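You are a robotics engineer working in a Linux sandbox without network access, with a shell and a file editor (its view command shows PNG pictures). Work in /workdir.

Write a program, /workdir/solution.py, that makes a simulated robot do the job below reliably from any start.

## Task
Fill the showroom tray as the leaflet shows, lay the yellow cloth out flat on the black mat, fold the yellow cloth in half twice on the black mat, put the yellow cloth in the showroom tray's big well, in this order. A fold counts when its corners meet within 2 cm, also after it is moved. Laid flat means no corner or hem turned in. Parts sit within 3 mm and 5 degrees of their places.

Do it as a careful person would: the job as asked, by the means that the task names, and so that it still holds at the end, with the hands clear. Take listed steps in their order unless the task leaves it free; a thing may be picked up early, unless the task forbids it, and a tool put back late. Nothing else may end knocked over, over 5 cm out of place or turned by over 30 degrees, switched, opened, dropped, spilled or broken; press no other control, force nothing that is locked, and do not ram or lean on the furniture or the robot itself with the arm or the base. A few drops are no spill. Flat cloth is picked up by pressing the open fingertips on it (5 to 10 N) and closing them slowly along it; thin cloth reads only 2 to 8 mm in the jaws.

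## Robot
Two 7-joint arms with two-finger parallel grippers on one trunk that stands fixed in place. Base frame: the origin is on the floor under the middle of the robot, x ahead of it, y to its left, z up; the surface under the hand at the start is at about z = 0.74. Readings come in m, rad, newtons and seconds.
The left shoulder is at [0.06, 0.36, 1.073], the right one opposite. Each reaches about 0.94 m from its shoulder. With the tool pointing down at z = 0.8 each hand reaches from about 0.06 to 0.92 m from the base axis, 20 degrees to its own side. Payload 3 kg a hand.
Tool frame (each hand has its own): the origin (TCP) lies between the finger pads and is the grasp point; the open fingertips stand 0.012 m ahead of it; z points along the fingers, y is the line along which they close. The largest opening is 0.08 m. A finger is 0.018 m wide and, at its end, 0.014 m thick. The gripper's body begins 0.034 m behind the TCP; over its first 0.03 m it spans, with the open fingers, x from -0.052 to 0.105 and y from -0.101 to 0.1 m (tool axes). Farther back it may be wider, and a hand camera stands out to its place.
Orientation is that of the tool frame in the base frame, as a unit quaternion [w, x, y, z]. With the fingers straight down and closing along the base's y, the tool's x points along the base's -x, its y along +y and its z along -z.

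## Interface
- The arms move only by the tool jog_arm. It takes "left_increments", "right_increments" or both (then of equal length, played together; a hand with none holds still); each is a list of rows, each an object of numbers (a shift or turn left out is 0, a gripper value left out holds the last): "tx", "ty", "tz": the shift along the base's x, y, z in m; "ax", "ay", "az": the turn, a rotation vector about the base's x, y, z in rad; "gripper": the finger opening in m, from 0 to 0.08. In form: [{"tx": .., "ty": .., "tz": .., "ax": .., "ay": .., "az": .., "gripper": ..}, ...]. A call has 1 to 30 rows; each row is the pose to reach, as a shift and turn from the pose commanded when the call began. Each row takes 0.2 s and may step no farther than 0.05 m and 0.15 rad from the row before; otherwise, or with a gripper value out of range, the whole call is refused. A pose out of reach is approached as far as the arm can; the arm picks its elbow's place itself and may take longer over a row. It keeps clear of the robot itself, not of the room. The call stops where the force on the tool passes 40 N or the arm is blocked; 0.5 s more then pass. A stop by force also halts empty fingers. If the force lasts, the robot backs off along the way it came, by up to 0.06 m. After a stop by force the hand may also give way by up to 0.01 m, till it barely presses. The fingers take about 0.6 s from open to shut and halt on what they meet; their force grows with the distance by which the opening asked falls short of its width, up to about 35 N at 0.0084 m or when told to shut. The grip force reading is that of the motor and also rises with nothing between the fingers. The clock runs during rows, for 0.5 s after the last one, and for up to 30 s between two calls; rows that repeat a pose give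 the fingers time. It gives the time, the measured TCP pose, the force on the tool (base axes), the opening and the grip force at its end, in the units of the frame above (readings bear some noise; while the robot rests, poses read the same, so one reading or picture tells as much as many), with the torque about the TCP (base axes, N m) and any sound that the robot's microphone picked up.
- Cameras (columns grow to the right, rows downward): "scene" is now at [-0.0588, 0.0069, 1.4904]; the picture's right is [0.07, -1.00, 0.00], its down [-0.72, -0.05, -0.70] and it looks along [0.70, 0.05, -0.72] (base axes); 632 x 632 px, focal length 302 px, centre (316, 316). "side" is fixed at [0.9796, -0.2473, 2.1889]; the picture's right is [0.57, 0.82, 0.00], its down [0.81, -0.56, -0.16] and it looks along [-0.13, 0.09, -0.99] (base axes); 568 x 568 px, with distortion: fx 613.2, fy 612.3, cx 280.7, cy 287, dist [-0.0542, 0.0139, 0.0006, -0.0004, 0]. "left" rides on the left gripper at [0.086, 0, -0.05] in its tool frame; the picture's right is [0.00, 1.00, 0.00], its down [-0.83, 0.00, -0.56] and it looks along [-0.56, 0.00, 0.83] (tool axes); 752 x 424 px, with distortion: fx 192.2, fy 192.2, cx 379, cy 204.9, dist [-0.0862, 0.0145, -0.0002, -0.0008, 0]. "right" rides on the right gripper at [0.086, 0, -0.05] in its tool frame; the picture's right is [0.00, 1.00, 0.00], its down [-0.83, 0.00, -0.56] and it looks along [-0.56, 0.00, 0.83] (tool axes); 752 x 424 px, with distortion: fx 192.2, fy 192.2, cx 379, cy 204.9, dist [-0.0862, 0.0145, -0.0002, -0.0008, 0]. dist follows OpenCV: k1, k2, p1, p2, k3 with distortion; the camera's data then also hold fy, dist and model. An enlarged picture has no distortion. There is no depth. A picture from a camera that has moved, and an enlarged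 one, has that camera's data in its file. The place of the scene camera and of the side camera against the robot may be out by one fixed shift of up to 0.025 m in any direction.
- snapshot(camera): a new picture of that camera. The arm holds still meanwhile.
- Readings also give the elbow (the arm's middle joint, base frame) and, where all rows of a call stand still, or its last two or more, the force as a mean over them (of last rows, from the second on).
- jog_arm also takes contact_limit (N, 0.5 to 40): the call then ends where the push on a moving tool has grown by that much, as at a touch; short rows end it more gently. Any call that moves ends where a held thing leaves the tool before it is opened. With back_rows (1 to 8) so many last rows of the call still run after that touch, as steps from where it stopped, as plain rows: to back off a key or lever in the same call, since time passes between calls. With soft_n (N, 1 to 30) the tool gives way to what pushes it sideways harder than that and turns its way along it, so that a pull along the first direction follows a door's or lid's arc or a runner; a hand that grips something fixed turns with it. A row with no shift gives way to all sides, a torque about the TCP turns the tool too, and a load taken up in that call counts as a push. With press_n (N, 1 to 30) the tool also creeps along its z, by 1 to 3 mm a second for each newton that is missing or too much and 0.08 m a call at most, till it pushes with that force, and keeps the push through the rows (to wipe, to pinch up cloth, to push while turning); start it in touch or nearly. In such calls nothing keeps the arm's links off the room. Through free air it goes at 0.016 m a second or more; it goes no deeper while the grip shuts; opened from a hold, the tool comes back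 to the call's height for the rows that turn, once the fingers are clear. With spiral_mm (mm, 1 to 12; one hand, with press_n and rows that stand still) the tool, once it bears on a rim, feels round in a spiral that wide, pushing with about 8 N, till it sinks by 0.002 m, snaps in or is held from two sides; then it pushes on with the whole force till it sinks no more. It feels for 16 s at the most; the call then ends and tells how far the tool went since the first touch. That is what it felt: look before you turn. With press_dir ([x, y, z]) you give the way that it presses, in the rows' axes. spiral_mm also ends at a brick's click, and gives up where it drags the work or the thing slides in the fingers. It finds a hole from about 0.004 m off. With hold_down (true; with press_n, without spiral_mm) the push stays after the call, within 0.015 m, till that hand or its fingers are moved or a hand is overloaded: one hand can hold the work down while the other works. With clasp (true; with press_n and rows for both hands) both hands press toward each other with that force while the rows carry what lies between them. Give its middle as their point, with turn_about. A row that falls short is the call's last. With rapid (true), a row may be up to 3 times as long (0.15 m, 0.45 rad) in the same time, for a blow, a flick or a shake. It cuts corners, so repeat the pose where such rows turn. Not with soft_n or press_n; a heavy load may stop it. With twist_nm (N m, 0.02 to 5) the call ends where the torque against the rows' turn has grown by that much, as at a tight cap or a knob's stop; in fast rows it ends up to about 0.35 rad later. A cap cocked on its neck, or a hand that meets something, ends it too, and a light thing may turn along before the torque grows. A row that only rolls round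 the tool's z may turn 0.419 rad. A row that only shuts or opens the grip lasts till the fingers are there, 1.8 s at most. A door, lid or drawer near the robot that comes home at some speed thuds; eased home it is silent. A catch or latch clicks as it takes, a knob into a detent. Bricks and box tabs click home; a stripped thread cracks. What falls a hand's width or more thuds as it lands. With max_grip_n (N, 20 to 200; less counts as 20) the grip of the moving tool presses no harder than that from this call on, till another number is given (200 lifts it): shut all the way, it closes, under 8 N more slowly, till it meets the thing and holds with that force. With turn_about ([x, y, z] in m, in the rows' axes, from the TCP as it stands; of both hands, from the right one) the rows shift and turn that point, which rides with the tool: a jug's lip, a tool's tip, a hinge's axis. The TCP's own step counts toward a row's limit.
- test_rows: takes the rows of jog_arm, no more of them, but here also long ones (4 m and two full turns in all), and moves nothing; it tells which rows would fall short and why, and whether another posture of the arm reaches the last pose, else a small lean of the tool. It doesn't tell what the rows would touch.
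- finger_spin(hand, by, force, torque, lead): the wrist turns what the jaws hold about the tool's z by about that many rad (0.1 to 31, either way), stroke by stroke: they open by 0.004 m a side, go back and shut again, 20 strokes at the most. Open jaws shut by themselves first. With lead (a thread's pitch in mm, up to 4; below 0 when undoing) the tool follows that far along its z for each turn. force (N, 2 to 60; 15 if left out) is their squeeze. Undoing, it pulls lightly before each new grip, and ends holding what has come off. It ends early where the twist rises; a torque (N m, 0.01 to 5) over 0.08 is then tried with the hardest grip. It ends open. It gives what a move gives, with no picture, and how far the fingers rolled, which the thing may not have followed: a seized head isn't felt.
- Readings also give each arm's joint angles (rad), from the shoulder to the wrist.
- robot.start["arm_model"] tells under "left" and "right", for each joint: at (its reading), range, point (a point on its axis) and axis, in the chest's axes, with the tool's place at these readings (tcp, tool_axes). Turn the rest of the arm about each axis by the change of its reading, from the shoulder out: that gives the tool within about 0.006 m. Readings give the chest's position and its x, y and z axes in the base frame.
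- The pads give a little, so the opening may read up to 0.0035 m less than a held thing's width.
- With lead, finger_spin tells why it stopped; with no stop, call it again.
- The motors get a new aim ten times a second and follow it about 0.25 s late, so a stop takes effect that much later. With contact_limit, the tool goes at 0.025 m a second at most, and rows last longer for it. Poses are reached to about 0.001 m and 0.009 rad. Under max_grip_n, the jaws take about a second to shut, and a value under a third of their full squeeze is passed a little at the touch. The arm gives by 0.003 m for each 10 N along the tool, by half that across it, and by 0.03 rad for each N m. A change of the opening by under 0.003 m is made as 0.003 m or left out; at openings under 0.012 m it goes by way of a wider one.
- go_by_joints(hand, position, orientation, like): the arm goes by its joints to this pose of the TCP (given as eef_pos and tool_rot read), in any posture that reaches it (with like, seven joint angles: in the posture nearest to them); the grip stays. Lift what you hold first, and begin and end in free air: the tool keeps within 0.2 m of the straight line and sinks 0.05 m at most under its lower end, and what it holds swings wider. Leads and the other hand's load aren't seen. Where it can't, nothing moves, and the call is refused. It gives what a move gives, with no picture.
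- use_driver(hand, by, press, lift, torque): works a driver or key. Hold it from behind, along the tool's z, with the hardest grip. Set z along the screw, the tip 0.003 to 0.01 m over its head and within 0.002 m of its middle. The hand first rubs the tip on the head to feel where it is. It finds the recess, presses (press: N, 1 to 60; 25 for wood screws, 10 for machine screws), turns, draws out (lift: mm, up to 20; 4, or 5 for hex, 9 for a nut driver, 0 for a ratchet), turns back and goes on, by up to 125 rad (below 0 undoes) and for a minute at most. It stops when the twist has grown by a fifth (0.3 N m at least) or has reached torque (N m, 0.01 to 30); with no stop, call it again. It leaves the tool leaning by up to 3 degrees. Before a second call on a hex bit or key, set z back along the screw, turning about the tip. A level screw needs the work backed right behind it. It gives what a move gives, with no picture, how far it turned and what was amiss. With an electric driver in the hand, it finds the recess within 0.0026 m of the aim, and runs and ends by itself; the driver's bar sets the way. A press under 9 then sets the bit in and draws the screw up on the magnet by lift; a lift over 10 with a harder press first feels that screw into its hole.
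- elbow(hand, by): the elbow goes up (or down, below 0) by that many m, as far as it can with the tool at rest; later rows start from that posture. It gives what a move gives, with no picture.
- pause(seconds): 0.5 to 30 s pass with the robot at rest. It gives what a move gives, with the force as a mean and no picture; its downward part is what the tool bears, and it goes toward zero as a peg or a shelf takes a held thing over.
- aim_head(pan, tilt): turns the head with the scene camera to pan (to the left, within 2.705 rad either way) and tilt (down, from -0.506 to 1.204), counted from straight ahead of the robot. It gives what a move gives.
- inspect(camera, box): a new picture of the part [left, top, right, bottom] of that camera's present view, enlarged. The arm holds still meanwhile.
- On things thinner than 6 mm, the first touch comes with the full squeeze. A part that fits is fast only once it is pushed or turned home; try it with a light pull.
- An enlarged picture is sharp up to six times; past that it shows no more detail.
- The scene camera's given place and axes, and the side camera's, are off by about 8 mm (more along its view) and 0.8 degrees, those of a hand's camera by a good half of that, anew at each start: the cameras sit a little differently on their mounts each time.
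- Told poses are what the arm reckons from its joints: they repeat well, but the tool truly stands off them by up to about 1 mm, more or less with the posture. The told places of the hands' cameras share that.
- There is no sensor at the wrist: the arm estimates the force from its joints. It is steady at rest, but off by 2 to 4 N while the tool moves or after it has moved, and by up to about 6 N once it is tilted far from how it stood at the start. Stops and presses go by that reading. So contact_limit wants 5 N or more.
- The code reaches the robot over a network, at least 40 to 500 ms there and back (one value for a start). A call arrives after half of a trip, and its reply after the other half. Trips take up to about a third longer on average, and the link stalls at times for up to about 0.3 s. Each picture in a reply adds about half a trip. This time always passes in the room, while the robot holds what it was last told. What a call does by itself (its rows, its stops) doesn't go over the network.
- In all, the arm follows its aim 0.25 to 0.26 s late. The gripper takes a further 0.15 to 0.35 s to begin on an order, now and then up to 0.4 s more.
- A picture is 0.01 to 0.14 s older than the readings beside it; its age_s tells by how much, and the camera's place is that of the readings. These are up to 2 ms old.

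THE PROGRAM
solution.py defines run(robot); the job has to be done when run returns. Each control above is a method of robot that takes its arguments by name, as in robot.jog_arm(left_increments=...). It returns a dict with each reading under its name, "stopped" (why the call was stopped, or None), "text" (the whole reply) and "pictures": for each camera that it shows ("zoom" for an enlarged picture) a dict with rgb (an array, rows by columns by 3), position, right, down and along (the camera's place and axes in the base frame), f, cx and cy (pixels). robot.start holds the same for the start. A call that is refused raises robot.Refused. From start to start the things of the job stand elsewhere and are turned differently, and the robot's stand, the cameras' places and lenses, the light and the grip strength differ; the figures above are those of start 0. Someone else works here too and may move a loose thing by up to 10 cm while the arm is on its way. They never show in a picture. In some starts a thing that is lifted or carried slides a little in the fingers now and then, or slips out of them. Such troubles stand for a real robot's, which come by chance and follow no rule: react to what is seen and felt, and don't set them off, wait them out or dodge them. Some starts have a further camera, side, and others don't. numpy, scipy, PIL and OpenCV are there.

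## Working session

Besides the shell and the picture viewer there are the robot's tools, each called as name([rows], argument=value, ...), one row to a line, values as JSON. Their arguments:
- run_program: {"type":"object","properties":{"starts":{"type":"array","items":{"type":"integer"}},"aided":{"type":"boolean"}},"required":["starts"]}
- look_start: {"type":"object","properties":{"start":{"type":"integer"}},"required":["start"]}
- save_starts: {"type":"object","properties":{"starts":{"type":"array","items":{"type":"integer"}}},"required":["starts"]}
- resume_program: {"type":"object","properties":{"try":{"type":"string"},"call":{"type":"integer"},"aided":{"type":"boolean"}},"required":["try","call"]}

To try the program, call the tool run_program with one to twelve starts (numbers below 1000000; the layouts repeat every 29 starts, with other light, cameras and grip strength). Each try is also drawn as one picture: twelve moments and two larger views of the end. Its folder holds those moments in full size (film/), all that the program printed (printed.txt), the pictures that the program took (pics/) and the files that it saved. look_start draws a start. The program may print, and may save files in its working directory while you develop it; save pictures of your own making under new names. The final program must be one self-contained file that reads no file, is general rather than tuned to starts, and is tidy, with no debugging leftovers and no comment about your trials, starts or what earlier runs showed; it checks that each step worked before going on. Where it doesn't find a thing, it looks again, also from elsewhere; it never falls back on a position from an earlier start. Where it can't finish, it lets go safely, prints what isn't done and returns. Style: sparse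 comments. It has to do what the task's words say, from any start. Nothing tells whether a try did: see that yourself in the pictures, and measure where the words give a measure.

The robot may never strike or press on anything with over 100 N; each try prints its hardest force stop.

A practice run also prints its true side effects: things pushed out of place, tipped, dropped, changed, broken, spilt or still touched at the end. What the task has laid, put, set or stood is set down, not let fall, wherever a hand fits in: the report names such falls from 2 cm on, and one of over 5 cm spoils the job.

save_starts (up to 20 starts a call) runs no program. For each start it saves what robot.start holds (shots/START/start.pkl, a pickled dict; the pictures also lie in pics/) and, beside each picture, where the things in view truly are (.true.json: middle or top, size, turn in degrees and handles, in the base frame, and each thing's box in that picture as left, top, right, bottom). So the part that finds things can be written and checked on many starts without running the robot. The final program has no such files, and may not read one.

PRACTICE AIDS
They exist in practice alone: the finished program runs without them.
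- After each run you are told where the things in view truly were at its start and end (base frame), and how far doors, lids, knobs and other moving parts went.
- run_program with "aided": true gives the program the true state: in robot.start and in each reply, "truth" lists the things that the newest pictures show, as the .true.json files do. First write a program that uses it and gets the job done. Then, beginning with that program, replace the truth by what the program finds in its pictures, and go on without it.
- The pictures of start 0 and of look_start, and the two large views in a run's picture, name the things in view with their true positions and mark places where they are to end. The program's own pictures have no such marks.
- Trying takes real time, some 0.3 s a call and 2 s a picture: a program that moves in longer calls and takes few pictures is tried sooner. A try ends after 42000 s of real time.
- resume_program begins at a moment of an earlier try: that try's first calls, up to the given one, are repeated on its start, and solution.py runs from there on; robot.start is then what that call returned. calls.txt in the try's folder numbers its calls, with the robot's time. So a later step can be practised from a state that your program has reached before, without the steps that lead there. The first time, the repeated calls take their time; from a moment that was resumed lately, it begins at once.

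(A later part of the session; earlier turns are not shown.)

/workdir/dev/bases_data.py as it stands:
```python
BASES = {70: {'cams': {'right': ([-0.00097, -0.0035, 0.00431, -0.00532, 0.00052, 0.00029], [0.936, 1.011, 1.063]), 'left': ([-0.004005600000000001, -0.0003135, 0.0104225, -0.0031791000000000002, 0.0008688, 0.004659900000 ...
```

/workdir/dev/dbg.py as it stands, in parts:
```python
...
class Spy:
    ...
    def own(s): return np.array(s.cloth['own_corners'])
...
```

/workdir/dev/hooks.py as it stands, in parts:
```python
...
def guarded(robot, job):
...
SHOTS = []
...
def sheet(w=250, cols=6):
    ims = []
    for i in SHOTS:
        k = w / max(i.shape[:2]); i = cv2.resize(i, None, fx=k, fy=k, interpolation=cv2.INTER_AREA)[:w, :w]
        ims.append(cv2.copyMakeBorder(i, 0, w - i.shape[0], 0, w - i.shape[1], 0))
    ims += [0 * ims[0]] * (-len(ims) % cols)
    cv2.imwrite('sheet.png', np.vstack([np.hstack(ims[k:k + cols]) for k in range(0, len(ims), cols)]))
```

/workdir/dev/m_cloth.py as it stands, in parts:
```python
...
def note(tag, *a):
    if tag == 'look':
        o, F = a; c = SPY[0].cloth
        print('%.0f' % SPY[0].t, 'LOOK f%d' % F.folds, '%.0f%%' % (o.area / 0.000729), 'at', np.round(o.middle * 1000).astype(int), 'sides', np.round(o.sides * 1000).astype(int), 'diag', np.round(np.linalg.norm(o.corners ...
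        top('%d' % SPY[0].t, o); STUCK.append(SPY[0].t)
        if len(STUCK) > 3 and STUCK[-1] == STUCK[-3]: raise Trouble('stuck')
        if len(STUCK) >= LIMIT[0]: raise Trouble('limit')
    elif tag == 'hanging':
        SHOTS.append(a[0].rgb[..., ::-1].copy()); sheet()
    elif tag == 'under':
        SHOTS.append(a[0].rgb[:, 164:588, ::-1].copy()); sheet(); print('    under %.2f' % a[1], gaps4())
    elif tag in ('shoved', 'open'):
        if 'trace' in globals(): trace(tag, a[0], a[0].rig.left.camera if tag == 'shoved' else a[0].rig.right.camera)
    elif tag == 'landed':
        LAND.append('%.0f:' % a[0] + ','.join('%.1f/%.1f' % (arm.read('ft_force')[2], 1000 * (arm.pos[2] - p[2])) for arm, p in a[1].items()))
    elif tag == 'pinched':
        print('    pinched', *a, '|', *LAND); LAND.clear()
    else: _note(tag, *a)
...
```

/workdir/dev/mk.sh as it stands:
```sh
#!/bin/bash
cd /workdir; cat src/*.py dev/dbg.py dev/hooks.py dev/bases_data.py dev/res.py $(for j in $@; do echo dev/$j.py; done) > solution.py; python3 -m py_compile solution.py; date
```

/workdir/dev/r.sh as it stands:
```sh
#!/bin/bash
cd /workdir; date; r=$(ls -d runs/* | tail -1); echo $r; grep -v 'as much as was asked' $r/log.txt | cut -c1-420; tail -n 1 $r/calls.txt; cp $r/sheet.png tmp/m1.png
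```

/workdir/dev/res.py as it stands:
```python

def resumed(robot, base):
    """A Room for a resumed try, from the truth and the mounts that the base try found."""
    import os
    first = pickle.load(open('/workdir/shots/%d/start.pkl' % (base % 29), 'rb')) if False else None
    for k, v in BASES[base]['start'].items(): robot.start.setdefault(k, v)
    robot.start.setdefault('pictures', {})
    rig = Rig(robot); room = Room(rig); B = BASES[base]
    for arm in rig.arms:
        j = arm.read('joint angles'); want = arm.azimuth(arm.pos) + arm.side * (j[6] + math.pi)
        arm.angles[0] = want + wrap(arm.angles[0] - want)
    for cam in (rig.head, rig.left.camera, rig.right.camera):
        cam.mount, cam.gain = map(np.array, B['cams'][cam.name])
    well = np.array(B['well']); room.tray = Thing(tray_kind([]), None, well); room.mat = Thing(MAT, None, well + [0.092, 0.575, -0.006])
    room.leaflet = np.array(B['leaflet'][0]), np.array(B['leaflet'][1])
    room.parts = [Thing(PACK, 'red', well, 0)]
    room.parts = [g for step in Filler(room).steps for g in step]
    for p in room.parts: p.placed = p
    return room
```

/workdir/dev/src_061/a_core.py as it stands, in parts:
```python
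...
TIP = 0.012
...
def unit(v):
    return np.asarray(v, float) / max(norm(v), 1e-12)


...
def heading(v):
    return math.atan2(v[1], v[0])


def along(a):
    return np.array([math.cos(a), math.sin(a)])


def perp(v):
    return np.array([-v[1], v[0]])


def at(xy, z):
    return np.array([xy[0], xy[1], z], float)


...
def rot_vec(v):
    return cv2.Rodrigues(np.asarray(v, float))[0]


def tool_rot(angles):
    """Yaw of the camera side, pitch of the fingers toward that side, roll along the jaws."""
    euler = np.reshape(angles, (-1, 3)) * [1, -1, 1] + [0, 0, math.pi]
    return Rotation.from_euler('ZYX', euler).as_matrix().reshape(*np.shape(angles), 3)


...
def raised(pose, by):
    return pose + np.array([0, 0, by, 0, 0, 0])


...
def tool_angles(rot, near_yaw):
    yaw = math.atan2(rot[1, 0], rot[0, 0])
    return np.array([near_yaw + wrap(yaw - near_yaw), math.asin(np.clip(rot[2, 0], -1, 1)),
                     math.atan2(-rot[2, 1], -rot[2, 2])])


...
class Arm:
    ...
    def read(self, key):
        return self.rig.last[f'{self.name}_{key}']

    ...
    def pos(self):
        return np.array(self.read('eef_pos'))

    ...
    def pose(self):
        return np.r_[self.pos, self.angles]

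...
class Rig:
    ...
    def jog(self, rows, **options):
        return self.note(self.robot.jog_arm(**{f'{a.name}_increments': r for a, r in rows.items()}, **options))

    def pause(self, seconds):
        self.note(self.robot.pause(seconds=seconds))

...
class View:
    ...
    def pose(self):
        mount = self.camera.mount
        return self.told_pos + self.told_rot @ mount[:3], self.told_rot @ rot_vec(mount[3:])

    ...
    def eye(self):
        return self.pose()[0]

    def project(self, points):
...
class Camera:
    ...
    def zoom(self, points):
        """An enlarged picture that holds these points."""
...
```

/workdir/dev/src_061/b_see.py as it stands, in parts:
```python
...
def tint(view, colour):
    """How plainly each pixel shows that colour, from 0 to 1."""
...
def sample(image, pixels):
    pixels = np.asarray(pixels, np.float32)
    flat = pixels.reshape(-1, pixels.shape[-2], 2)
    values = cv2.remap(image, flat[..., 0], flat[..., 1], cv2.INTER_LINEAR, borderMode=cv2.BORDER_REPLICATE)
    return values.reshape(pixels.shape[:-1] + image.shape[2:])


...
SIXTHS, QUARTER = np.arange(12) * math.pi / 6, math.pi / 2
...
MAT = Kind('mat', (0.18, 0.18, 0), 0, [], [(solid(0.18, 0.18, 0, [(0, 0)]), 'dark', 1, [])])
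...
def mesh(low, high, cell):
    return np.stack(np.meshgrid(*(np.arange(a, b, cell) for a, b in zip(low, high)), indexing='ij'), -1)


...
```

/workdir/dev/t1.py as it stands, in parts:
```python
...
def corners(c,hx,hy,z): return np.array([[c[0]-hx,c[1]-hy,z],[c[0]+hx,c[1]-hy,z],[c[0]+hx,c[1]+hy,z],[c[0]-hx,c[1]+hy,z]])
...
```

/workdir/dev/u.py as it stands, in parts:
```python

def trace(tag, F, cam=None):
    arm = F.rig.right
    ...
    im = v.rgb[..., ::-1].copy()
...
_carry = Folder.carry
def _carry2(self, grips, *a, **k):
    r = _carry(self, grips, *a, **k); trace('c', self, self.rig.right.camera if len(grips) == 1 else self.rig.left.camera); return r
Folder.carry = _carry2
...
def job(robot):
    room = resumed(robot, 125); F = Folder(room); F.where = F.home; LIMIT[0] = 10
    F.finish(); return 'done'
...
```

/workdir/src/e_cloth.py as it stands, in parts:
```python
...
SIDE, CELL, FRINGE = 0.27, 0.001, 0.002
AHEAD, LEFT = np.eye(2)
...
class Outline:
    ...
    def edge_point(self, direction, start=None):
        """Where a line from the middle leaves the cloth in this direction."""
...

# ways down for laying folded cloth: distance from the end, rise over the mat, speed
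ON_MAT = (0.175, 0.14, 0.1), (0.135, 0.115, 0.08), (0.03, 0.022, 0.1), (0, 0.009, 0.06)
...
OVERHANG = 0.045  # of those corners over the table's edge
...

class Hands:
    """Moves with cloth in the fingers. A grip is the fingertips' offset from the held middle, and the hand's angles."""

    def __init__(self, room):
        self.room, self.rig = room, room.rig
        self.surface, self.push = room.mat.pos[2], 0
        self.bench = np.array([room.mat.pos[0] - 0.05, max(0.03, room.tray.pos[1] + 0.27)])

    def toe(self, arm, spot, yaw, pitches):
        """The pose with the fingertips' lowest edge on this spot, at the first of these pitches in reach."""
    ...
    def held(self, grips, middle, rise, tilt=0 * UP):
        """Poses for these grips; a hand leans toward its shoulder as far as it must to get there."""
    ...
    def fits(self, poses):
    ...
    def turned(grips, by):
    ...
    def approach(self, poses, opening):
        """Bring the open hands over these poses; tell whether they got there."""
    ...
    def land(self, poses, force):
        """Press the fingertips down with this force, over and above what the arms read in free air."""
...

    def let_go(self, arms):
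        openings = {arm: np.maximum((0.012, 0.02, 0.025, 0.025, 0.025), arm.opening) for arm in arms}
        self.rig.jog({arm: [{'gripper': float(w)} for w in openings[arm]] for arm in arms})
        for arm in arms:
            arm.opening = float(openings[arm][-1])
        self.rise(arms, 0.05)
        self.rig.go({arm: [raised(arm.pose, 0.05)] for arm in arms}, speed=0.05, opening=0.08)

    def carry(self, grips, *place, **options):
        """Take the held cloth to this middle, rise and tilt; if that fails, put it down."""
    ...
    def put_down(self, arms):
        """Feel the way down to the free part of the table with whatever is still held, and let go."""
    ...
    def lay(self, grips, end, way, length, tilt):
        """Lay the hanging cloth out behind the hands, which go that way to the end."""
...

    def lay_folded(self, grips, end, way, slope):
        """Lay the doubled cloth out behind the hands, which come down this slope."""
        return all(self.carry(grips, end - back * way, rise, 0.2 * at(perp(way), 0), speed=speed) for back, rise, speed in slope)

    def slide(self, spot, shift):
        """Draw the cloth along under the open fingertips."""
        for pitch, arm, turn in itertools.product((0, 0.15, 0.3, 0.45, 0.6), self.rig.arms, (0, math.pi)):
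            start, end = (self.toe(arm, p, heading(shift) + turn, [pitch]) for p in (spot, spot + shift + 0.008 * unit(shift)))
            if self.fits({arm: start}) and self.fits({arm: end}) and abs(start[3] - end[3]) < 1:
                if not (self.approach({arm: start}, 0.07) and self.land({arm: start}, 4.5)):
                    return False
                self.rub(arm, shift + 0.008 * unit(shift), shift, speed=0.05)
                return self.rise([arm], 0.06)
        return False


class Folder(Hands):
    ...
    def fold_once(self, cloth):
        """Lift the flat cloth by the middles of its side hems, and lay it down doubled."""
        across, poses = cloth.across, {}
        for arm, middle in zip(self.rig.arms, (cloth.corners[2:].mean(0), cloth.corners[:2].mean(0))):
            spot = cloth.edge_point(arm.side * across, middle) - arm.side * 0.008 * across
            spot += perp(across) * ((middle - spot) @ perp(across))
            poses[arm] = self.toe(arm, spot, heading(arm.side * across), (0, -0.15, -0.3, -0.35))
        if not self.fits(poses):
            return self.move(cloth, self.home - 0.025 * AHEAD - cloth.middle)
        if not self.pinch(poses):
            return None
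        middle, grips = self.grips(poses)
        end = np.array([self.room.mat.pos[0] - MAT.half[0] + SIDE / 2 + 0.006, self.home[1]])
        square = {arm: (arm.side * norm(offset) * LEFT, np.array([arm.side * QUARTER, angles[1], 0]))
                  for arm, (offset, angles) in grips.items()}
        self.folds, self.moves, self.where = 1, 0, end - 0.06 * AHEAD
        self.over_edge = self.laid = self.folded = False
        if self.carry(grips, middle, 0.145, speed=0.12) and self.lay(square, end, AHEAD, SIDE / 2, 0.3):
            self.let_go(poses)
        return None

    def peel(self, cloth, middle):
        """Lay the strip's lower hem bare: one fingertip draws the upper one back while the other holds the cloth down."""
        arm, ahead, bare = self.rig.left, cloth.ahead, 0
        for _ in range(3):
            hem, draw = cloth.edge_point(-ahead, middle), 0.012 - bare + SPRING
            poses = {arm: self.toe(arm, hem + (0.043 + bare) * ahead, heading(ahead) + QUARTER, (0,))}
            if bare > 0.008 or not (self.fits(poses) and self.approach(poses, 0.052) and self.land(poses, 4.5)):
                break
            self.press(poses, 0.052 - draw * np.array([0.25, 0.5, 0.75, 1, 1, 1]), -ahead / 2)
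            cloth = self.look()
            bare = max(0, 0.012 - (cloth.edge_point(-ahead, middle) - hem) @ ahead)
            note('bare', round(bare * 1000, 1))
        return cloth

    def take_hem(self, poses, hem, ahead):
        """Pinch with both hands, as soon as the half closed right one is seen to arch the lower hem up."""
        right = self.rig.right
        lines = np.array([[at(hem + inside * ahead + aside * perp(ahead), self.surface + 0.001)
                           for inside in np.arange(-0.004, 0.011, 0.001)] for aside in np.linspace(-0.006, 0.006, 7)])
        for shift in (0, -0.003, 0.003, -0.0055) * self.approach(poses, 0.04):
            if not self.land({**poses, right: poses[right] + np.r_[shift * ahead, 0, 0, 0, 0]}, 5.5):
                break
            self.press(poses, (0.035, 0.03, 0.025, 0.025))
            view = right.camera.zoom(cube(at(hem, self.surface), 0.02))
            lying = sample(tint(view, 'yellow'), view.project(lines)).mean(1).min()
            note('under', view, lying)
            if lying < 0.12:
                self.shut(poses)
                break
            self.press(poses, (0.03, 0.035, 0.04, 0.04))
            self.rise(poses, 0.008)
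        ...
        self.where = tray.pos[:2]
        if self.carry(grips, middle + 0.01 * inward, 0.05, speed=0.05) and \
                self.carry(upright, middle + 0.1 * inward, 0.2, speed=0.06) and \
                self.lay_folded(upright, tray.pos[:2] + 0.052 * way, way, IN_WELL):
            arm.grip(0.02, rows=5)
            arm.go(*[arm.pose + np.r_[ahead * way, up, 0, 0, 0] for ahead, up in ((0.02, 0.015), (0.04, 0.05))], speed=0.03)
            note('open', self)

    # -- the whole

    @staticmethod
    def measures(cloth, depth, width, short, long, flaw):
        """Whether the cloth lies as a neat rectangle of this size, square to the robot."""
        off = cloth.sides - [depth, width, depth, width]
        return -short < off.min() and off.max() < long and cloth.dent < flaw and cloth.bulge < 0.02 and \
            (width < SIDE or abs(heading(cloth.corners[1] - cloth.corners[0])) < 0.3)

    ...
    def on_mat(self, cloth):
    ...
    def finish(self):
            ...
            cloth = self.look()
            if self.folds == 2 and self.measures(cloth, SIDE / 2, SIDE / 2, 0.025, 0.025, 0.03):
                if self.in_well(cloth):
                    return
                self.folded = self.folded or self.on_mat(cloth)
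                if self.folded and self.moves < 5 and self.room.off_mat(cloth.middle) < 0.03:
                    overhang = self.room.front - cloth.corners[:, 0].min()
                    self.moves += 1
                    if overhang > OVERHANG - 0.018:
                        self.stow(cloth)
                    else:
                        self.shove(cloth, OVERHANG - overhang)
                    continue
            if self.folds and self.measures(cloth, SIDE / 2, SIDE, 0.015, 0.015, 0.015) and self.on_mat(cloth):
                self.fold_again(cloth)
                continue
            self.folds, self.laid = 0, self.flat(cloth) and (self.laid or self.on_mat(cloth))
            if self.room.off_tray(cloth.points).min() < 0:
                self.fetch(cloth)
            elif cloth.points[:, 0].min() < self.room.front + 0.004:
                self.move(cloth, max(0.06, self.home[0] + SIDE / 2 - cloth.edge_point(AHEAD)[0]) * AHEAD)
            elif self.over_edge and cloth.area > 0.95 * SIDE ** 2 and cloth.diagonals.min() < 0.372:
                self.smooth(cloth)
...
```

View /workdir/tmp/m1.png

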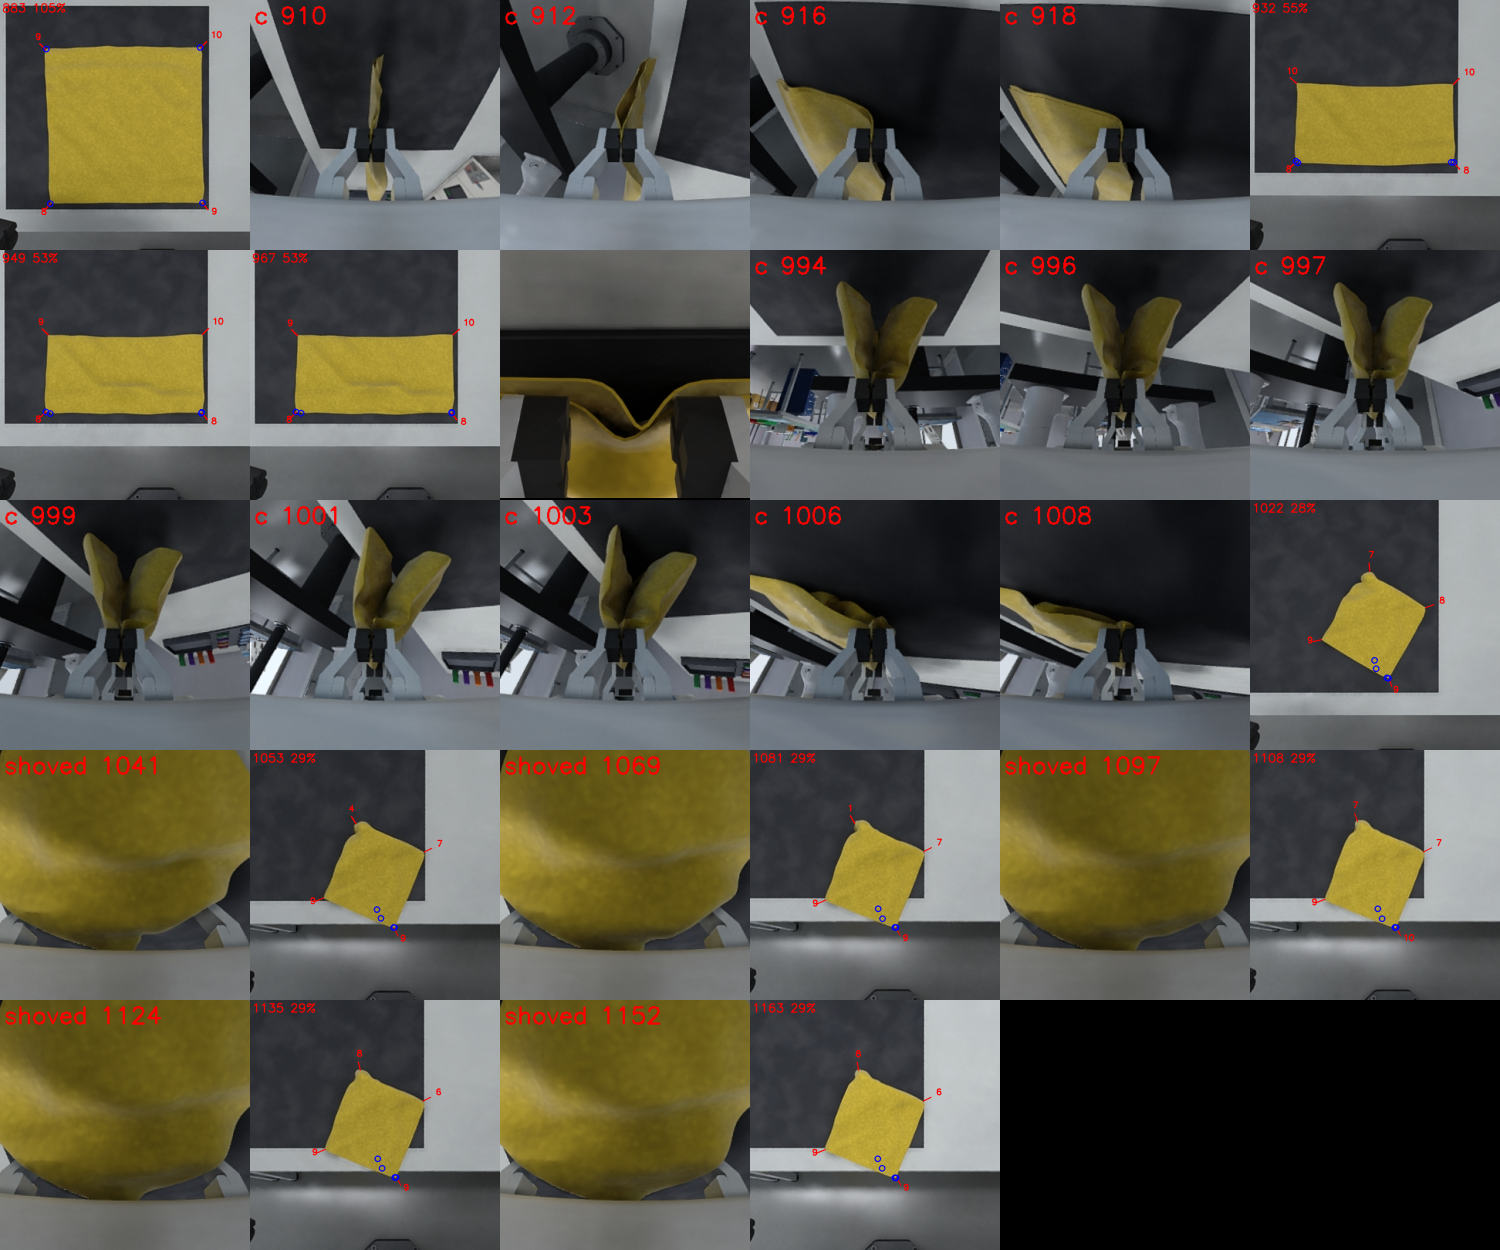

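```bash
cd /workdir && cp src/e_cloth.py dev/e_cloth_073.txt && python3 - <<'EOF'
from dev.ed import *
p='src/e_cloth.py'
s=open(p).read()
a=s.index("# ways down for laying"); b=s.index("class Hands")
s=s[:a]+'''SPLAY = 0.28  # by which hands that work side by side lean apart
LEVEL = np.array([0, -1.5, 0])  # the tilt that points the fingers ahead
STRIP_OVER, PACKET_OVER = 0.03, 0.042  # how far they hang over the table's edge to be clamped


'''+s[b:]
a=s.index("    def lay_folded"); b=s.index("    def slide(self")
s=s[:a]+'''    def follow(self, grips, origin, way, *path):
        """Carry the cloth through these steps: distance that way from the origin, rise, and tilt of the hands."""
        return all(self.carry(grips, origin + ahead * way, rise, tilt * at(perp(way), 0), speed=0.08) for ahead, rise, tilt in path)

    def clamp(self, grips, middle):
        """Take all layers that overhang the table's edge between level fingers, and lift them."""
        def go(*steps, **options):
            poses = [self.held(grips, middle - back * AHEAD, rise, tilt * LEVEL) for back, rise, tilt in steps]
            return self.rig.go({arm: [pose[arm] for pose in poses] for arm in grips}, **options)

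        way_in = (0.045, 0.16, 0), (0.045, 0.14, 0.5), (0.045, 0.11, 1), (0.045, 0.001, 1)
        if not self.approach(self.held(grips, middle - 0.045 * AHEAD, 0.1), 0.08):
            return False
        if go(*way_in, speed=0.1) and go((0, 0.001, 1), speed=0.04, contact_limit=12):
            note('open', self)
            self.jaws(grips, np.r_[np.arange(0.07, 0, -0.005), 0, 0, 0])
            note('open', self)
            note('clamped', *[arm.width for arm in grips])
            if all(map(self.holds, grips)) and go((-0.01, 0.05, 1), (-0.07, 0.13, 0.5), (-0.1, 0.17, 0), speed=0.06):
                return True
        if min(arm.pos[2] for arm in grips) < self.surface + 0.1:
            self.jaws(grips, [0.08] * 4)
            go(*way_in[::-1], speed=0.1)
        else:
            go((-0.1, 0.17, 0), speed=0.06)
            self.put_down(list(grips))
        return False

    def unclamp(self, arms, way):
        """Let go so that the clamped flap falls that way."""
        self.jaws(arms, (0.012, 0.02, 0.03, 0.03, 0.03))
        self.rig.go({arm: [arm.pose + np.r_[ahead * way, up, 0, 0, 0] for ahead, up in ((0.015, 0.01), (0.035, 0.05))]
                     for arm in arms}, speed=0.04)
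        note('open', self)

'''+s[b:]
a=s.index("        middle, grips = self.grips(poses)\n        end = np.array([self.room.mat.pos[0] - MAT.half[0] + SIDE / 2"); b=s.index("    # -- the whole")
s=s[:a]+'''        middle, grips = self.grips(poses)
        end = np.maximum(self.room.mat.pos[:2] - MAT.half[:2] + SIDE / 2 + 0.008, 0.25)
        steps = [self.turned(grips, by) for by in np.linspace(0, -heading(across), 6)]
        places = np.linspace(middle, end - 0.175 * LEFT, len(steps))
        self.over_edge = self.laid = self.folded = False
        if all(self.carry(step, place, 0.145, speed=0.1) for step, place in zip(steps, places)) and \\
                self.lay(steps[-1], end, LEFT, SIDE / 2, 0.3):
            self.rig.pause(1)
            end[0] = self.room.front - STRIP_OVER + SIDE / 2
            self.folds, self.moves, self.where = 1, 0, end - 0.06 * LEFT
            if self.follow(steps[-1], end, LEFT, (0.01, 0.009, 0.3)):
                self.let_go(poses)
        return None

    def lying_corner(self, arm, near, outward):
        """The corner of the cloth on the mat that lies farthest out this way, as this hand sees it."""
        grid = mesh(near - 0.05, near + 0.05, CELL)
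        points = np.dstack([grid, np.full(grid.shape[:2], self.surface + 0.002)])
        view = arm.camera.zoom(points)
        cloth = grid[ndimage.binary_opening(sample(tint(view, 'yellow'), view.project(points)) > 0.5)]
        corner = max(cloth, key=lambda point: point @ outward, default=near)
        note('corner', view, near, corner)
        return corner

    def fold_again(self, cloth):
        """Lift the strip by its overhanging end, lay the other end near the robot, and bring the held one onto it."""
        room, arms, way = self.room, self.rig.arms, along(-0.42)
        sides = [cloth.edge_point(arm.side * LEFT, np.array([room.front + 0.005, cloth.middle[1]])) for arm in arms]
        grips = {arm: (arm.side * 0.052 * LEFT, np.array([arm.side * QUARTER, -SPLAY, 0])) for arm in arms}
        spot = np.array([room.front - 0.006, np.mean(sides, axis=0)[1]])
        flap = SIDE + FRINGE - (cloth.corners[1:3, 0].mean() - spot[0])
        self.moves += 1
        if not self.clamp(grips, spot):
            return
        start = np.maximum(room.mat.pos[:2] - MAT.half[:2] + [0.055, 0.145], 0.15)
        self.where, hang = start + 0.07 * way, SIDE - flap
        if not (self.carry(grips, spot + 0.15 * AHEAD, hang + 0.015, speed=0.08) and
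                self.follow(self.turned(grips, heading(way)), start, way, (-0.04, hang + 0.012, 0), (0, hang - 0.013, 0),
                            (0.1, hang - 0.058, 0.1), (0.17, hang - 0.125, 0.1), (0.115, hang - 0.128, 0))):
            return
        left, right = (self.lying_corner(arm, start + arm.side * SIDE / 4 * perp(way), arm.side * perp(way) - way) for arm in arms)
        way = unit(way - 2 * perp(unit(left - right)))
        start, grips = right + (spot[1] - sides[1][1] + FRINGE) * perp(way), self.turned(grips, heading(way))
        note('flap', flap, heading(way))
        if self.follow(grips, start + flap * way, way, (0.025, 0.045, -0.2), (0.004, 0.014, -0.3)):
            self.unclamp(arms, -way)
            self.folds, self.moves = 2, 0

    def shove(self, cloth, by):
        """Push the packet by its last fold, to bring it this much nearer to the table's edge."""
        arm, way = self.rig.left, unit(cloth.ahead + 0.5 * AHEAD)
        poses = {arm: self.toe(arm, cloth.edge_point(way) + 0.02 * way, heading(cloth.ahead) + math.pi, (0, -0.15))}
        if self.fits(poses) and self.approach(poses, 0.08) and self.land(poses, 4):
            start = raised(arm.pose, 0.0015)
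            arm.go(start, start - np.r_[(by / way[0] + 0.012 + 0.004 * self.moves) * way, 0, 0, 0, 0], speed=0.03)
            note('shoved', self)
            arm.go(arm.pose + np.r_[0.015 * way, 0.002, 0, 0, 0], speed=0.03)
            self.where = cloth.middle - by * way

    def stow(self, cloth):
        """Take the packet by its four corners where they overhang, and lay it out in the big well."""
        room, arm, way = self.room, self.rig.right, along(self.room.tray.yaw + QUARTER / 2)
        corner = min(cloth.corners, key=lambda p: p[0])
        spot = corner + (cloth.middle - corner) * min(room.front - 0.006 - corner[0], 0.036) / (cloth.middle - corner)[0]
        if self.clamp({arm: (0 * way, np.array([-QUARTER, -SPLAY, 0]))}, spot):
            grips = {arm: (0 * way, np.array([heading(way) - QUARTER, 0, 0]))}
            self.where = room.tray.pos[:2]
            if self.carry(grips, spot + 0.1 * AHEAD, 0.21, speed=0.06) and \\
                    self.follow(grips, self.where, way, (-0.105, 0.21, 0), (-0.105, 0.16, 0), (-0.068, 0.13, 0.2),
                                (0.027, 0.04, 0.2), (0.052, 0.018, 0.2)):
                self.unclamp([arm], way)

'''+s[b:]
open(p,'w').write(s)
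sub(p,
("""    def let_go(self, arms):
        openings = {arm: np.maximum((0.012, 0.02, 0.025, 0.025, 0.025), arm.opening) for arm in arms}
        self.rig.jog({arm: [{'gripper': float(w)} for w in openings[arm]] for arm in arms})
        for arm in arms:
            arm.opening = float(openings[arm][-1])
""","""    def jaws(self, arms, openings):
        self.rig.jog({arm: [{'gripper': float(w)} for w in openings] for arm in arms}, max_grip_n=200)
        for arm in arms:
            arm.opening = float(openings[-1])

    def let_go(self, arms):
        self.jaws(arms, np.maximum((0.012, 0.02, 0.025, 0.025, 0.025), max(arm.opening for arm in arms)))
"""),
("(width < SIDE or abs(","(depth < SIDE or abs("),
("""                    if overhang > OVERHANG - 0.018:""","""                    if overhang > PACKET_OVER - 0.013:"""),
("self.shove(cloth, OVERHANG - overhang)","self.shove(cloth, PACKET_OVER - overhang)"),
("""            if self.folds and self.measures(cloth, SIDE / 2, SIDE, 0.015, 0.015, 0.015) and self.on_mat(cloth):
""","""            if self.folds and self.moves < 2 and self.measures(cloth, SIDE, SIDE / 2, 0.025, 0.015, 0.015) and \\
                    cloth.corners[::3, 0].max() < self.room.front - 0.012:
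"""))
sub('dev/m_cloth.py',("    elif tag == 'under':","""    elif tag == 'corner':
        v, near, c = a; im = v.rgb[..., ::-1].copy(); cv2.circle(im, tuple(int(x) for x in v.project(at(c, 0.744))), 6, (0, 0, 255), 2)
        SHOTS.append(im); sheet(); print('    corner', np.round(c * 1000), 'expected', np.round(near * 1000), np.round(SPY[0].own() * 1000).astype(int).tolist())
    elif tag == 'under':"""))
sub('dev/u.py',("self.rig.right.camera if len(grips) == 1 else self.rig.left.camera","self.rig.right.camera"),("LIMIT[0] = 10","LIMIT[0] = 7"))
EOF
dev/mk.sh m_cloth u
```

```text
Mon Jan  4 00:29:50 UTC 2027
```

resume_program(try="048_start125", call=450, aided=true)

```text
start 125: the program ran to its end; ended at 1045 s after 77 calls; force stops 0; side effects: none; picture: runs/074_start125/film.png
truly, at the start (base frame, m): small cleaner bottle middle [0.73, -0.048, 0.78], turned -48.0 degrees; round watch charger middle [0.648, -0.053, 0.746], turned 93.0 degrees; green watch head middle [0.708, -0.19, 0.745], turned -86.0 degrees; green strap pack middle [0.847, -0.052, 0.772], turned -18.0 degrees; round watch charger middle [0.608, -0.191, 0.746], turned 22.0 degrees; purple watch head middle [0.811, -0.186, 0.745], turned 3.0 degrees; purple strap pack middle [0.695, 0.028, 0.772], turned -106.0 degrees; round watch charger middle [0.636, -0.11, 0.746], turned 170.0 degrees; orange watch head middle [0.758, -0.118, 0.745], turned -154.0 degrees; orange strap pack middle [0.759, -0.207, 0.772], turned -94.0 degrees; round watch charger middle [0.572, -0.1, 0.746], turned 0.0 degrees; red watch head middle [0.854, -0.114, 0.745], turned 129.0 degrees; red strap pack middle [0.594, 0.017, 0.772], turned -64.0 degrees; yellow cloth middle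 [0.724, 0.243, 0.76], its own corners [[0.724, 0.34, 0.743], [0.71, 0.249, 0.743], [0.711, 0.106, 0.743], [0.654, 0.266, 0.744]], 28% lying open; black mat top [0.73, 0.24, 0.742], turned -90.0 degrees; showroom tray's big well top [0.638, -0.335, 0.748], turned -90.0 degrees
truly, at the end (base frame, m): small cleaner bottle middle [0.848, -0.475, 0.788], turned -48.0 degrees; round watch charger middle [0.848, -0.425, 0.754], turned 3.0 degrees; green watch head middle [0.77, -0.282, 0.753], turned -90.0 degrees; green strap pack middle [0.574, -0.469, 0.78], turned -90.0 degrees; round watch charger middle [0.848, -0.275, 0.754], turned 22.0 degrees; purple watch head middle [0.77, -0.345, 0.753], turned -90.0 degrees; purple strap pack middle [0.618, -0.47, 0.78], turned -90.0 degrees; round watch charger middle [0.848, -0.375, 0.754], turned -85.0 degrees; orange watch head middle [0.77, -0.406, 0.753], turned -90.0 degrees; orange strap pack middle [0.662, -0.471, 0.78], turned -90.0 degrees; round watch charger middle [0.849, -0.324, 0.754], turned 30.0 degrees; red watch head middle [0.77, -0.467, 0.753], turned -91.0 degrees; red strap pack middle [0.706, -0.471, 0.78], turned -90.0 degrees; yellow cloth middle [0.687, 0.21, 0.746], its own corners [[0.836, 0.145, 0.743], [0.566, 0.14, 0.743], [0.538, 0.161, 0.741], [0.781, 0.149, 0.743]], 51% lying open; black mat top [0.73, 0.24, 0.742], turned -90.0 degrees; showroom tray's big well top [0.638, -0.335, 0.748], turned -90.0 degrees
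Trouble('undone')
```

```bash
cd /workdir && dev/r.sh
```

```text
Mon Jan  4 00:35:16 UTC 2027
runs/074_start125
883 LOOK f0 105% at [700 209] sides [272 275 271 269] diag [387 382] dent 0 bulge 7 | open 0.98 gaps [271 274 268 272 386 381] top 0.748
883  > fold_once
    pinched 0.002 0.002 | 8:8.0/0.1,6.2/0.6
910    c [[709, 348, 765], [714, 77, 762], [698, 73, 762], [704, 343, 763]] max 275 [0.002, 0.002]
911    c [[750, 311, 766], [671, 51, 764], [655, 52, 763], [739, 310, 763]] max 276 [0.002, 0.002]
913    c [[788, 259, 765], [628, 40, 763], [613, 48, 763], [779, 261, 762]] max 274 [0.002, 0.002]
915    c [[815, 199, 766], [598, 38, 763], [585, 49, 762], [804, 209, 762]] max 275 [0.002, 0.002]
918    c [[832, 127, 766], [571, 51, 762], [565, 62, 762], [825, 136, 763]] max 275 [0.002, 0.002]
922    c [[832, 57, 767], [560, 66, 762], [558, 80, 762], [829, 65, 764]] max 275 [0.002, 0.002]
924    c [[831, 50, 768], [558, 54, 767], [558, 72, 763], [829, 68, 763]] max 274 [0.002, 0.002]
927    c [[832, 92, 744], [558, 90, 743], [555, 92, 743], [829, 92, 743]] max 277 [0.002, 0.002]
929    c [[832, 127, 743], [558, 125, 743], [554, 127, 743], [829, 127, 743]] max 278 [0.002, 0.002]
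933    c [[757, 145, 743], [486, 138, 731], [488, 141, 722], [755, 144, 743]] max 271 [0.002, 0.002]
951 LOOK f1 51% at [626 207] sides [265 136 259 126] diag [293 293] dent 2 bulge 7 | open 0.5 gaps [268  17 257   1 258 267] top 0.752 [[756, 145, 743], [489, 138, 726], [500, 141, 714], [755, 144, 743]]
951  > fold_again
   [968.0] left hand out of reach, approached as far as the arm can: row 12 (row 12: joint 5, 7 at its end (1 is at the shoulder); short by 0.004 m and 0.07 rad)
991 LOOK f1 51% at [626 207] sides [268 134 257 126] diag [293 293] dent 2 bulge 9 | open 0.5 gaps [268  17 257   1 258 267] top 0.752 [[756, 145, 743], [489, 138, 726], [500, 141, 714], [755, 144, 743]]
991  > fold_again
   [1005.6] left hand out of reach, approached as far as the arm can: row 12 (row 12: joint 5 at its end (1 is at the shoulder); short by 0.003 m and 0.07 rad)
1028 LOOK f1 51% at [627 207] sides [269 133 259 126] diag [294 293] dent 2 bulge 9 | open 0.5 gaps [268  17 257   1 258 267] top 0.752 [[756, 145, 743], [489, 138, 726], [500, 141, 714], [755, 144, 743]]
1028  > move [0.078 0.   ]
1044 LOOK f0 54% at [689 207] sides [298 125 270 121] diag [306 312] dent 2 bulge 21 | open 0.51 gaps [270  35 243  55 298 215] top 0.76
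Traceback (most recent call last):
  File "solution.py", line 2345, in guarded
    end = job(robot)
  File "solution.py", line 2445, in job
    F.finish(); return 'done'
    ~~~~~~~~^^
  File "solution.py", line 2223, in finish
    self.spread(cloth)
    ~~~~~~~~~~~^^^^^^^
  File "solution.py", line 2441, in _no
    def _no(self, *a): raise Trouble('undone')
                       ^^^^^^^^^^^^^^^^^^^^^^^
<run_path>.Trouble: undone
527 1044.7 s inspect
```

View /workdir/tmp/m1.png

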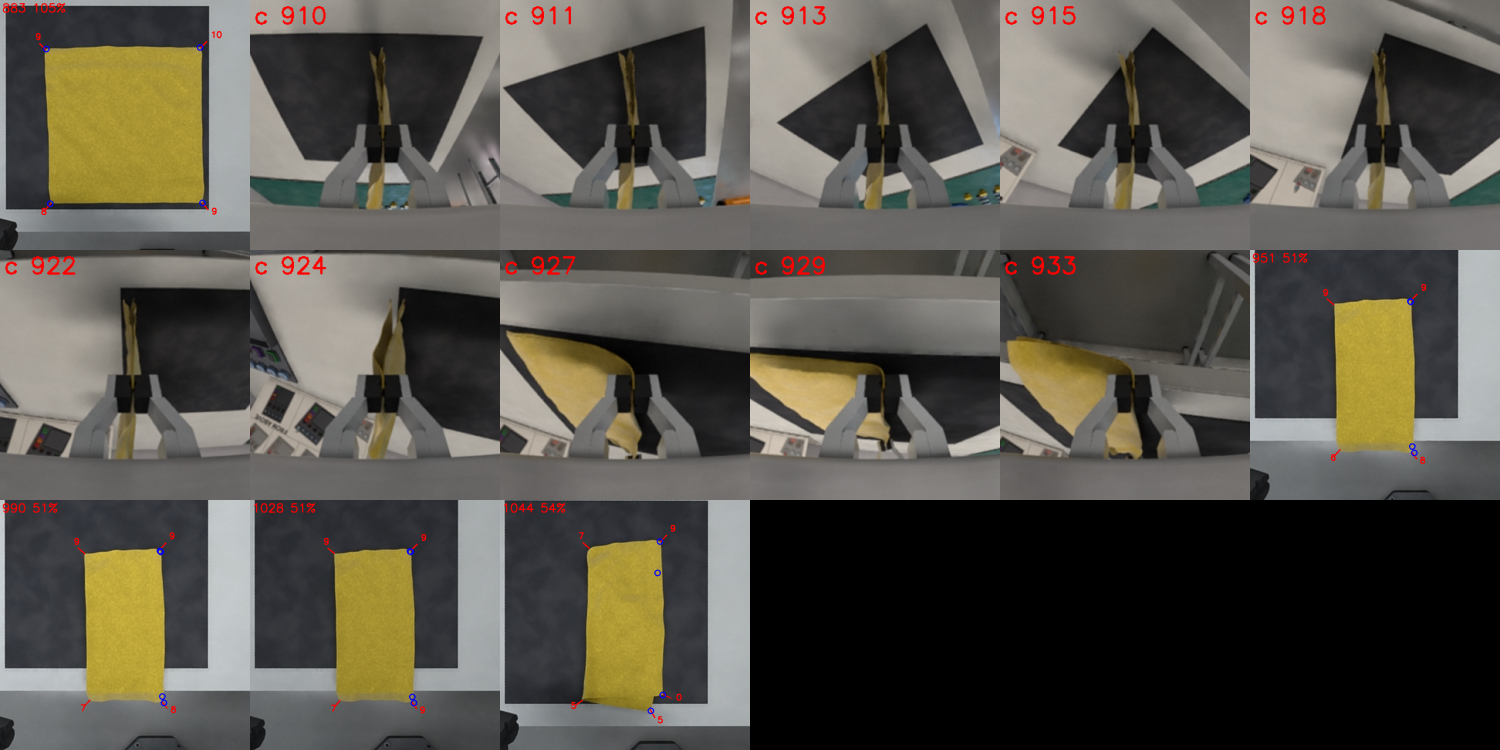

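```bash
cd /workdir && cat > dev/ik.py <<'EOF'
exec(open('/workdir/dev/off.py').read())
exec(open('/workdir/dev/bases_data.py').read())
M=BASES[125]['start']['arm_model']; chest=np.array(BASES[125]['start']['chest position'])
def fk(name,q):
    m=M[name]; R=np.eye(3); t=np.zeros(3); pts=[]
    for k in range(7):
        p=np.array(m['point'][k]); pts.append(R@p+t+chest); r=rot_vec(np.array(m['axis'][k])*(q[k]-m['at'][k]))
        t=t+R@(p-r@p); R=R@r
    return R@np.array(m['tcp'])+t+chest, R@np.array(m['tool_axes']), pts
def sols(name,pos,rot,n=150):
    lo,hi=np.array(M[name]['range']).T; out=[]; rng=np.random.default_rng(0)
    for _ in range(n):
        f=lambda q:(lambda p,R,_:np.r_[p-pos,0.3*Rotation.from_matrix(R@rot.T).as_rotvec()])(*fk(name,q))
        r=optimize.least_squares(f,rng.uniform(lo,hi),bounds=(lo,hi),max_nfev=40)
        if r.cost<1e-8: out.append((min((r.x-lo).min(),(hi-r.x).min()),r.x,fk(name,r.x)[2][3]))
    return sorted(out,key=lambda o:-o[0])
if __name__=='__main__':
  for name,side,y in (('left',1,0.26),('right',-1,0.155)):
    for tilt in (0,0.75,1.2,1.5):
        rot=rot_vec([0,-tilt,0])@tool_rot([side*QUARTER,-0.28,0]); pos=np.array([0.46,y,0.85 if tilt<1 else 0.743])-TIP*rot[:,2]
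        print(name,tilt)
        S=[s for s in sols(name,pos,rot,70) if abs(s[1][0])<2 ]
        for m,q,e in S[:12:3]: print('  %.2f'%m,np.round(q,2),np.round(e,2))
EOF
time python3 dev/ik.py
```

```text
left 0
  0.44 [-1.38 -0.86  1.63  2.59  1.42  1.14 -2.38] [0.1  0.11 1.28]
  0.41 [ 1.65 -0.95 -1.73  2.62 -1.13  0.74 -0.71] [0.16 0.62 1.25]
  0.38 [ 1.51  0.14 -1.26  2.66  0.88  0.54 -2.1 ] [0.14 0.29 1.38]
  0.36 [ 0.92  0.05 -0.69  2.68  0.72  0.47 -1.99] [0.15 0.33 1.39]
left 0.75
  0.25 [ 1.48 -1.14 -1.86  2.79 -2.6   0.62  0.06] [0.11 0.66 1.18]
  0.20 [-1.79  1.45  1.2   2.84 -2.55  0.8  -0.28] [0.07 0.69 1.08]
  0.15 [-1.03 -1.23  1.81  2.88  2.58  1.01 -2.86] [-0.03  0.06  1.16]
  0.11 [-0.89 -1.6   1.94  2.92  2.68  1.2  -2.54] [-0.08  0.07  1.03]
left 1.2
  0.24 [ 1.55 -1.49 -2.36  2.66  2.56  0.81  0.35] [0.11 0.68 1.04]
  0.01 [-0.48  0.67  0.45  2.77  2.85  1.35  1.32] [0.3  0.45 1.27]
left 1.5
  0.35 [-0.86  1.06  0.49  2.69  2.39  1.58  0.91] [0.29 0.57 1.16]
  0.03 [ 0.76  0.88 -0.26  2.75 -2.83  1.89  1.92] [0.29 0.17 1.21]
  0.02 [ 0.97  0.93 -0.35  2.73 -2.69  1.83  2.06] [0.25 0.13 1.2 ]
  0.01 [ 0.98  0.94 -0.36  2.73 -2.68  1.82  2.07] [0.25 0.13 1.2 ]
right 0
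  1.09 [ 1.37  0.59 -0.49  1.94  0.83  0.58 -1.28] [ 0.15 -0.14  1.3 ]
  1.07 [ 1.54  0.66 -0.69  1.92  1.    0.67 -1.36] [ 0.12 -0.12  1.28]
  1.02 [ 0.25  0.64  0.64  1.99 -0.38  0.44 -0.49] [ 0.28 -0.25  1.29]
  1.00 [ 0.34  0.6   0.55  1.99 -0.25  0.43 -0.57] [ 0.27 -0.24  1.29]
right 0.75
  0.98 [ 0.75  0.52  0.17  2.02 -1.88  0.43  0.93] [ 0.22 -0.2   1.31]
  0.90 [ 0.32  0.61  0.64  2.05 -1.96  0.63  0.83] [ 0.27 -0.24  1.29]
  0.84 [ 1.14  0.53 -0.26  2.   -1.82  0.27  1.01] [ 0.17 -0.16  1.31]
  0.72 [ 1.4   0.59 -0.55  1.98 -1.78  0.14  1.08] [ 0.14 -0.14  1.3 ]
right 1.2
  0.66 [ 1.16  0.82 -0.09  1.96 -2.2   0.93  1.41] [ 0.18 -0.1   1.23]
  0.48 [ 0.66  0.88  0.41  2.   -2.38  1.18  1.21] [ 0.27 -0.15  1.22]
  0.46 [ 1.65  0.98 -0.61  1.91 -2.03  0.62  1.61] [ 0.08 -0.06  1.19]
  0.34 [ 0.38  1.01  0.68  2.03 -2.53  1.33  1.06] [ 0.32 -0.2   1.19]
right 1.5
  0.57 [ 1.47  0.99 -0.33  1.92 -2.08  1.14  1.5 ] [ 0.12 -0.06  1.18]
  0.42 [ 1.95  1.29 -0.84  1.88 -1.75  0.7   1.65] [-0.   -0.04  1.11]
  0.34 [ 0.67  1.02  0.45  1.98 -2.53  1.58  1.18] [ 0.28 -0.14  1.17]
  0.02 [-0.92 -1.71  1.99  1.88 -1.36  0.28  1.65] [-0.07 -0.07  1.  ]
real	0m35.733s
user	0m35.382s
sys	0m0.104s
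```

```bash
cd /workdir && cat > dev/q.py <<'EOF'
def job(robot):
    rig = Rig(robot)
    def pose(arm, x, y, rise, tilt, splay=0.3, apart=0):
        rot = rot_vec([0, -tilt, 0]) @ tool_rot([arm.side * QUARTER, -splay, 0])
        return np.r_[np.array([x, y + arm.side * (0.052 + apart), 0.742 + rise]) - TIP * rot[:, 2], tool_angles(rot, arm.side * QUARTER)]
    rig.go({a: [pose(a, 0.6, 0.05, 0.25, 0, apart=0.1)] for a in rig.arms})
    print([a.read('joint angles') for a in rig.arms])
    for x in (0.504,):
      for y in (-0.04, 0.0, 0.04, 0.08, 0.12, 0.16):
        for T in (1.3, 1.5):
          for mode in (0, 1):
            way = [(x + 0.1, y, 0.2, 0, 0.3, 0.04), (x + 0.1, y, 0.16, T / 2, 0.3, 0.04), (x + 0.08, y, 0.13, T, 0.3, 0.04)]
            way += [(x, y, 0.12, T, 0.3, 0.04), (x, y, 0, T, 0.3, 0.04)] if mode else [(x - 0.035, y, 0.12, T), (x - 0.035, y, 0, T)]
            way += [(x, y, 0, T), (x + 0.01, y, 0.05, T), (x + 0.07, y, 0.13, T), (x + 0.12, y, 0.18, T / 2), (x + 0.15, y, 0.25, 0)]
            rows = {}
            for arm in rig.arms:
                rows[arm.name + '_increments'] = R = []
                for w in way:
                    p = pose(arm, *w); t = Rotation.from_matrix(tool_rot(p[3:]) @ arm.rot.T).as_rotvec()
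                    R.append(dict(zip(('tx', 'ty', 'tz', 'ax', 'ay', 'az'), map(float, np.r_[p[:3] - arm.pos, t]))))
            r = robot.test_rows(**rows)
            print(x, y, T, mode, r['text'].replace('\n', ' | ')[:330])
def run(robot): guarded(robot, job)
EOF
dev/mk.sh q
```

```text
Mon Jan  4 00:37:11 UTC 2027
```

run_program(starts=[125], aided=true)

```text
start 125: the program ran to its end; ended at 9 s after 25 calls; force stops 0; side effects: none; picture: runs/075_start125/film.png
truly, at the start (base frame, m): small cleaner bottle middle [0.73, -0.048, 0.78], turned -48.0 degrees; round watch charger middle [0.648, -0.053, 0.746], turned 93.0 degrees; green watch head middle [0.708, -0.19, 0.745], turned -86.0 degrees; green strap pack middle [0.847, -0.052, 0.772], turned -18.0 degrees; round watch charger middle [0.608, -0.191, 0.746], turned 22.0 degrees; purple watch head middle [0.811, -0.186, 0.745], turned 3.0 degrees; purple strap pack middle [0.695, 0.028, 0.772], turned -106.0 degrees; round watch charger middle [0.636, -0.11, 0.746], turned 170.0 degrees; orange watch head middle [0.758, -0.118, 0.745], turned -154.0 degrees; orange strap pack middle [0.759, -0.207, 0.772], turned -94.0 degrees; round watch charger middle [0.572, -0.1, 0.746], turned 0.0 degrees; red watch head middle [0.854, -0.114, 0.745], turned 129.0 degrees; red strap pack middle [0.594, 0.017, 0.772], turned -64.0 degrees; yellow cloth middle [0.724, 0.243, 0.76], its own corners [[0.724, 0.34, 0.743], [0.71, 0.249, 0.743], [0.711, 0.106, 0.743], [0.654, 0.266, 0.744]], 28% lying open; black mat top [0.73, 0.24, 0.742], turned -90.0 degrees; showroom tray's big well top [0.638, -0.335, 0.748], turned -90.0 degrees
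truly, at the end (base frame, m): small cleaner bottle middle [0.73, -0.048, 0.78], turned -48.0 degrees; round watch charger middle [0.648, -0.053, 0.746], turned 93.0 degrees; green watch head middle [0.708, -0.19, 0.745], turned -86.0 degrees; green strap pack middle [0.847, -0.052, 0.772], turned -18.0 degrees; round watch charger middle [0.608, -0.191, 0.746], turned 22.0 degrees; purple watch head middle [0.811, -0.186, 0.745], turned 3.0 degrees; purple strap pack middle [0.695, 0.028, 0.772], turned -106.0 degrees; round watch charger middle [0.636, -0.11, 0.746], turned 170.0 degrees; orange watch head middle [0.758, -0.118, 0.745], turned -154.0 degrees; orange strap pack middle [0.759, -0.207, 0.772], turned -94.0 degrees; round watch charger middle [0.572, -0.1, 0.746], turned 0.0 degrees; red watch head middle [0.854, -0.114, 0.745], turned 129.0 degrees; red strap pack middle [0.594, 0.017, 0.772], turned -64.0 degrees; yellow cloth middle [0.724, 0.243, 0.76], its own corners [[0.724, 0.34, 0.743], [0.71, 0.249, 0.743], [0.711, 0.106, 0.743], [0.654, 0.266, 0.744]], 28% lying open; black mat top [0.73, 0.24, 0.742], turned -90.0 degrees; showroom tray's big well top [0.638, -0.335, 0.748], turned -90.0 degrees
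None
```

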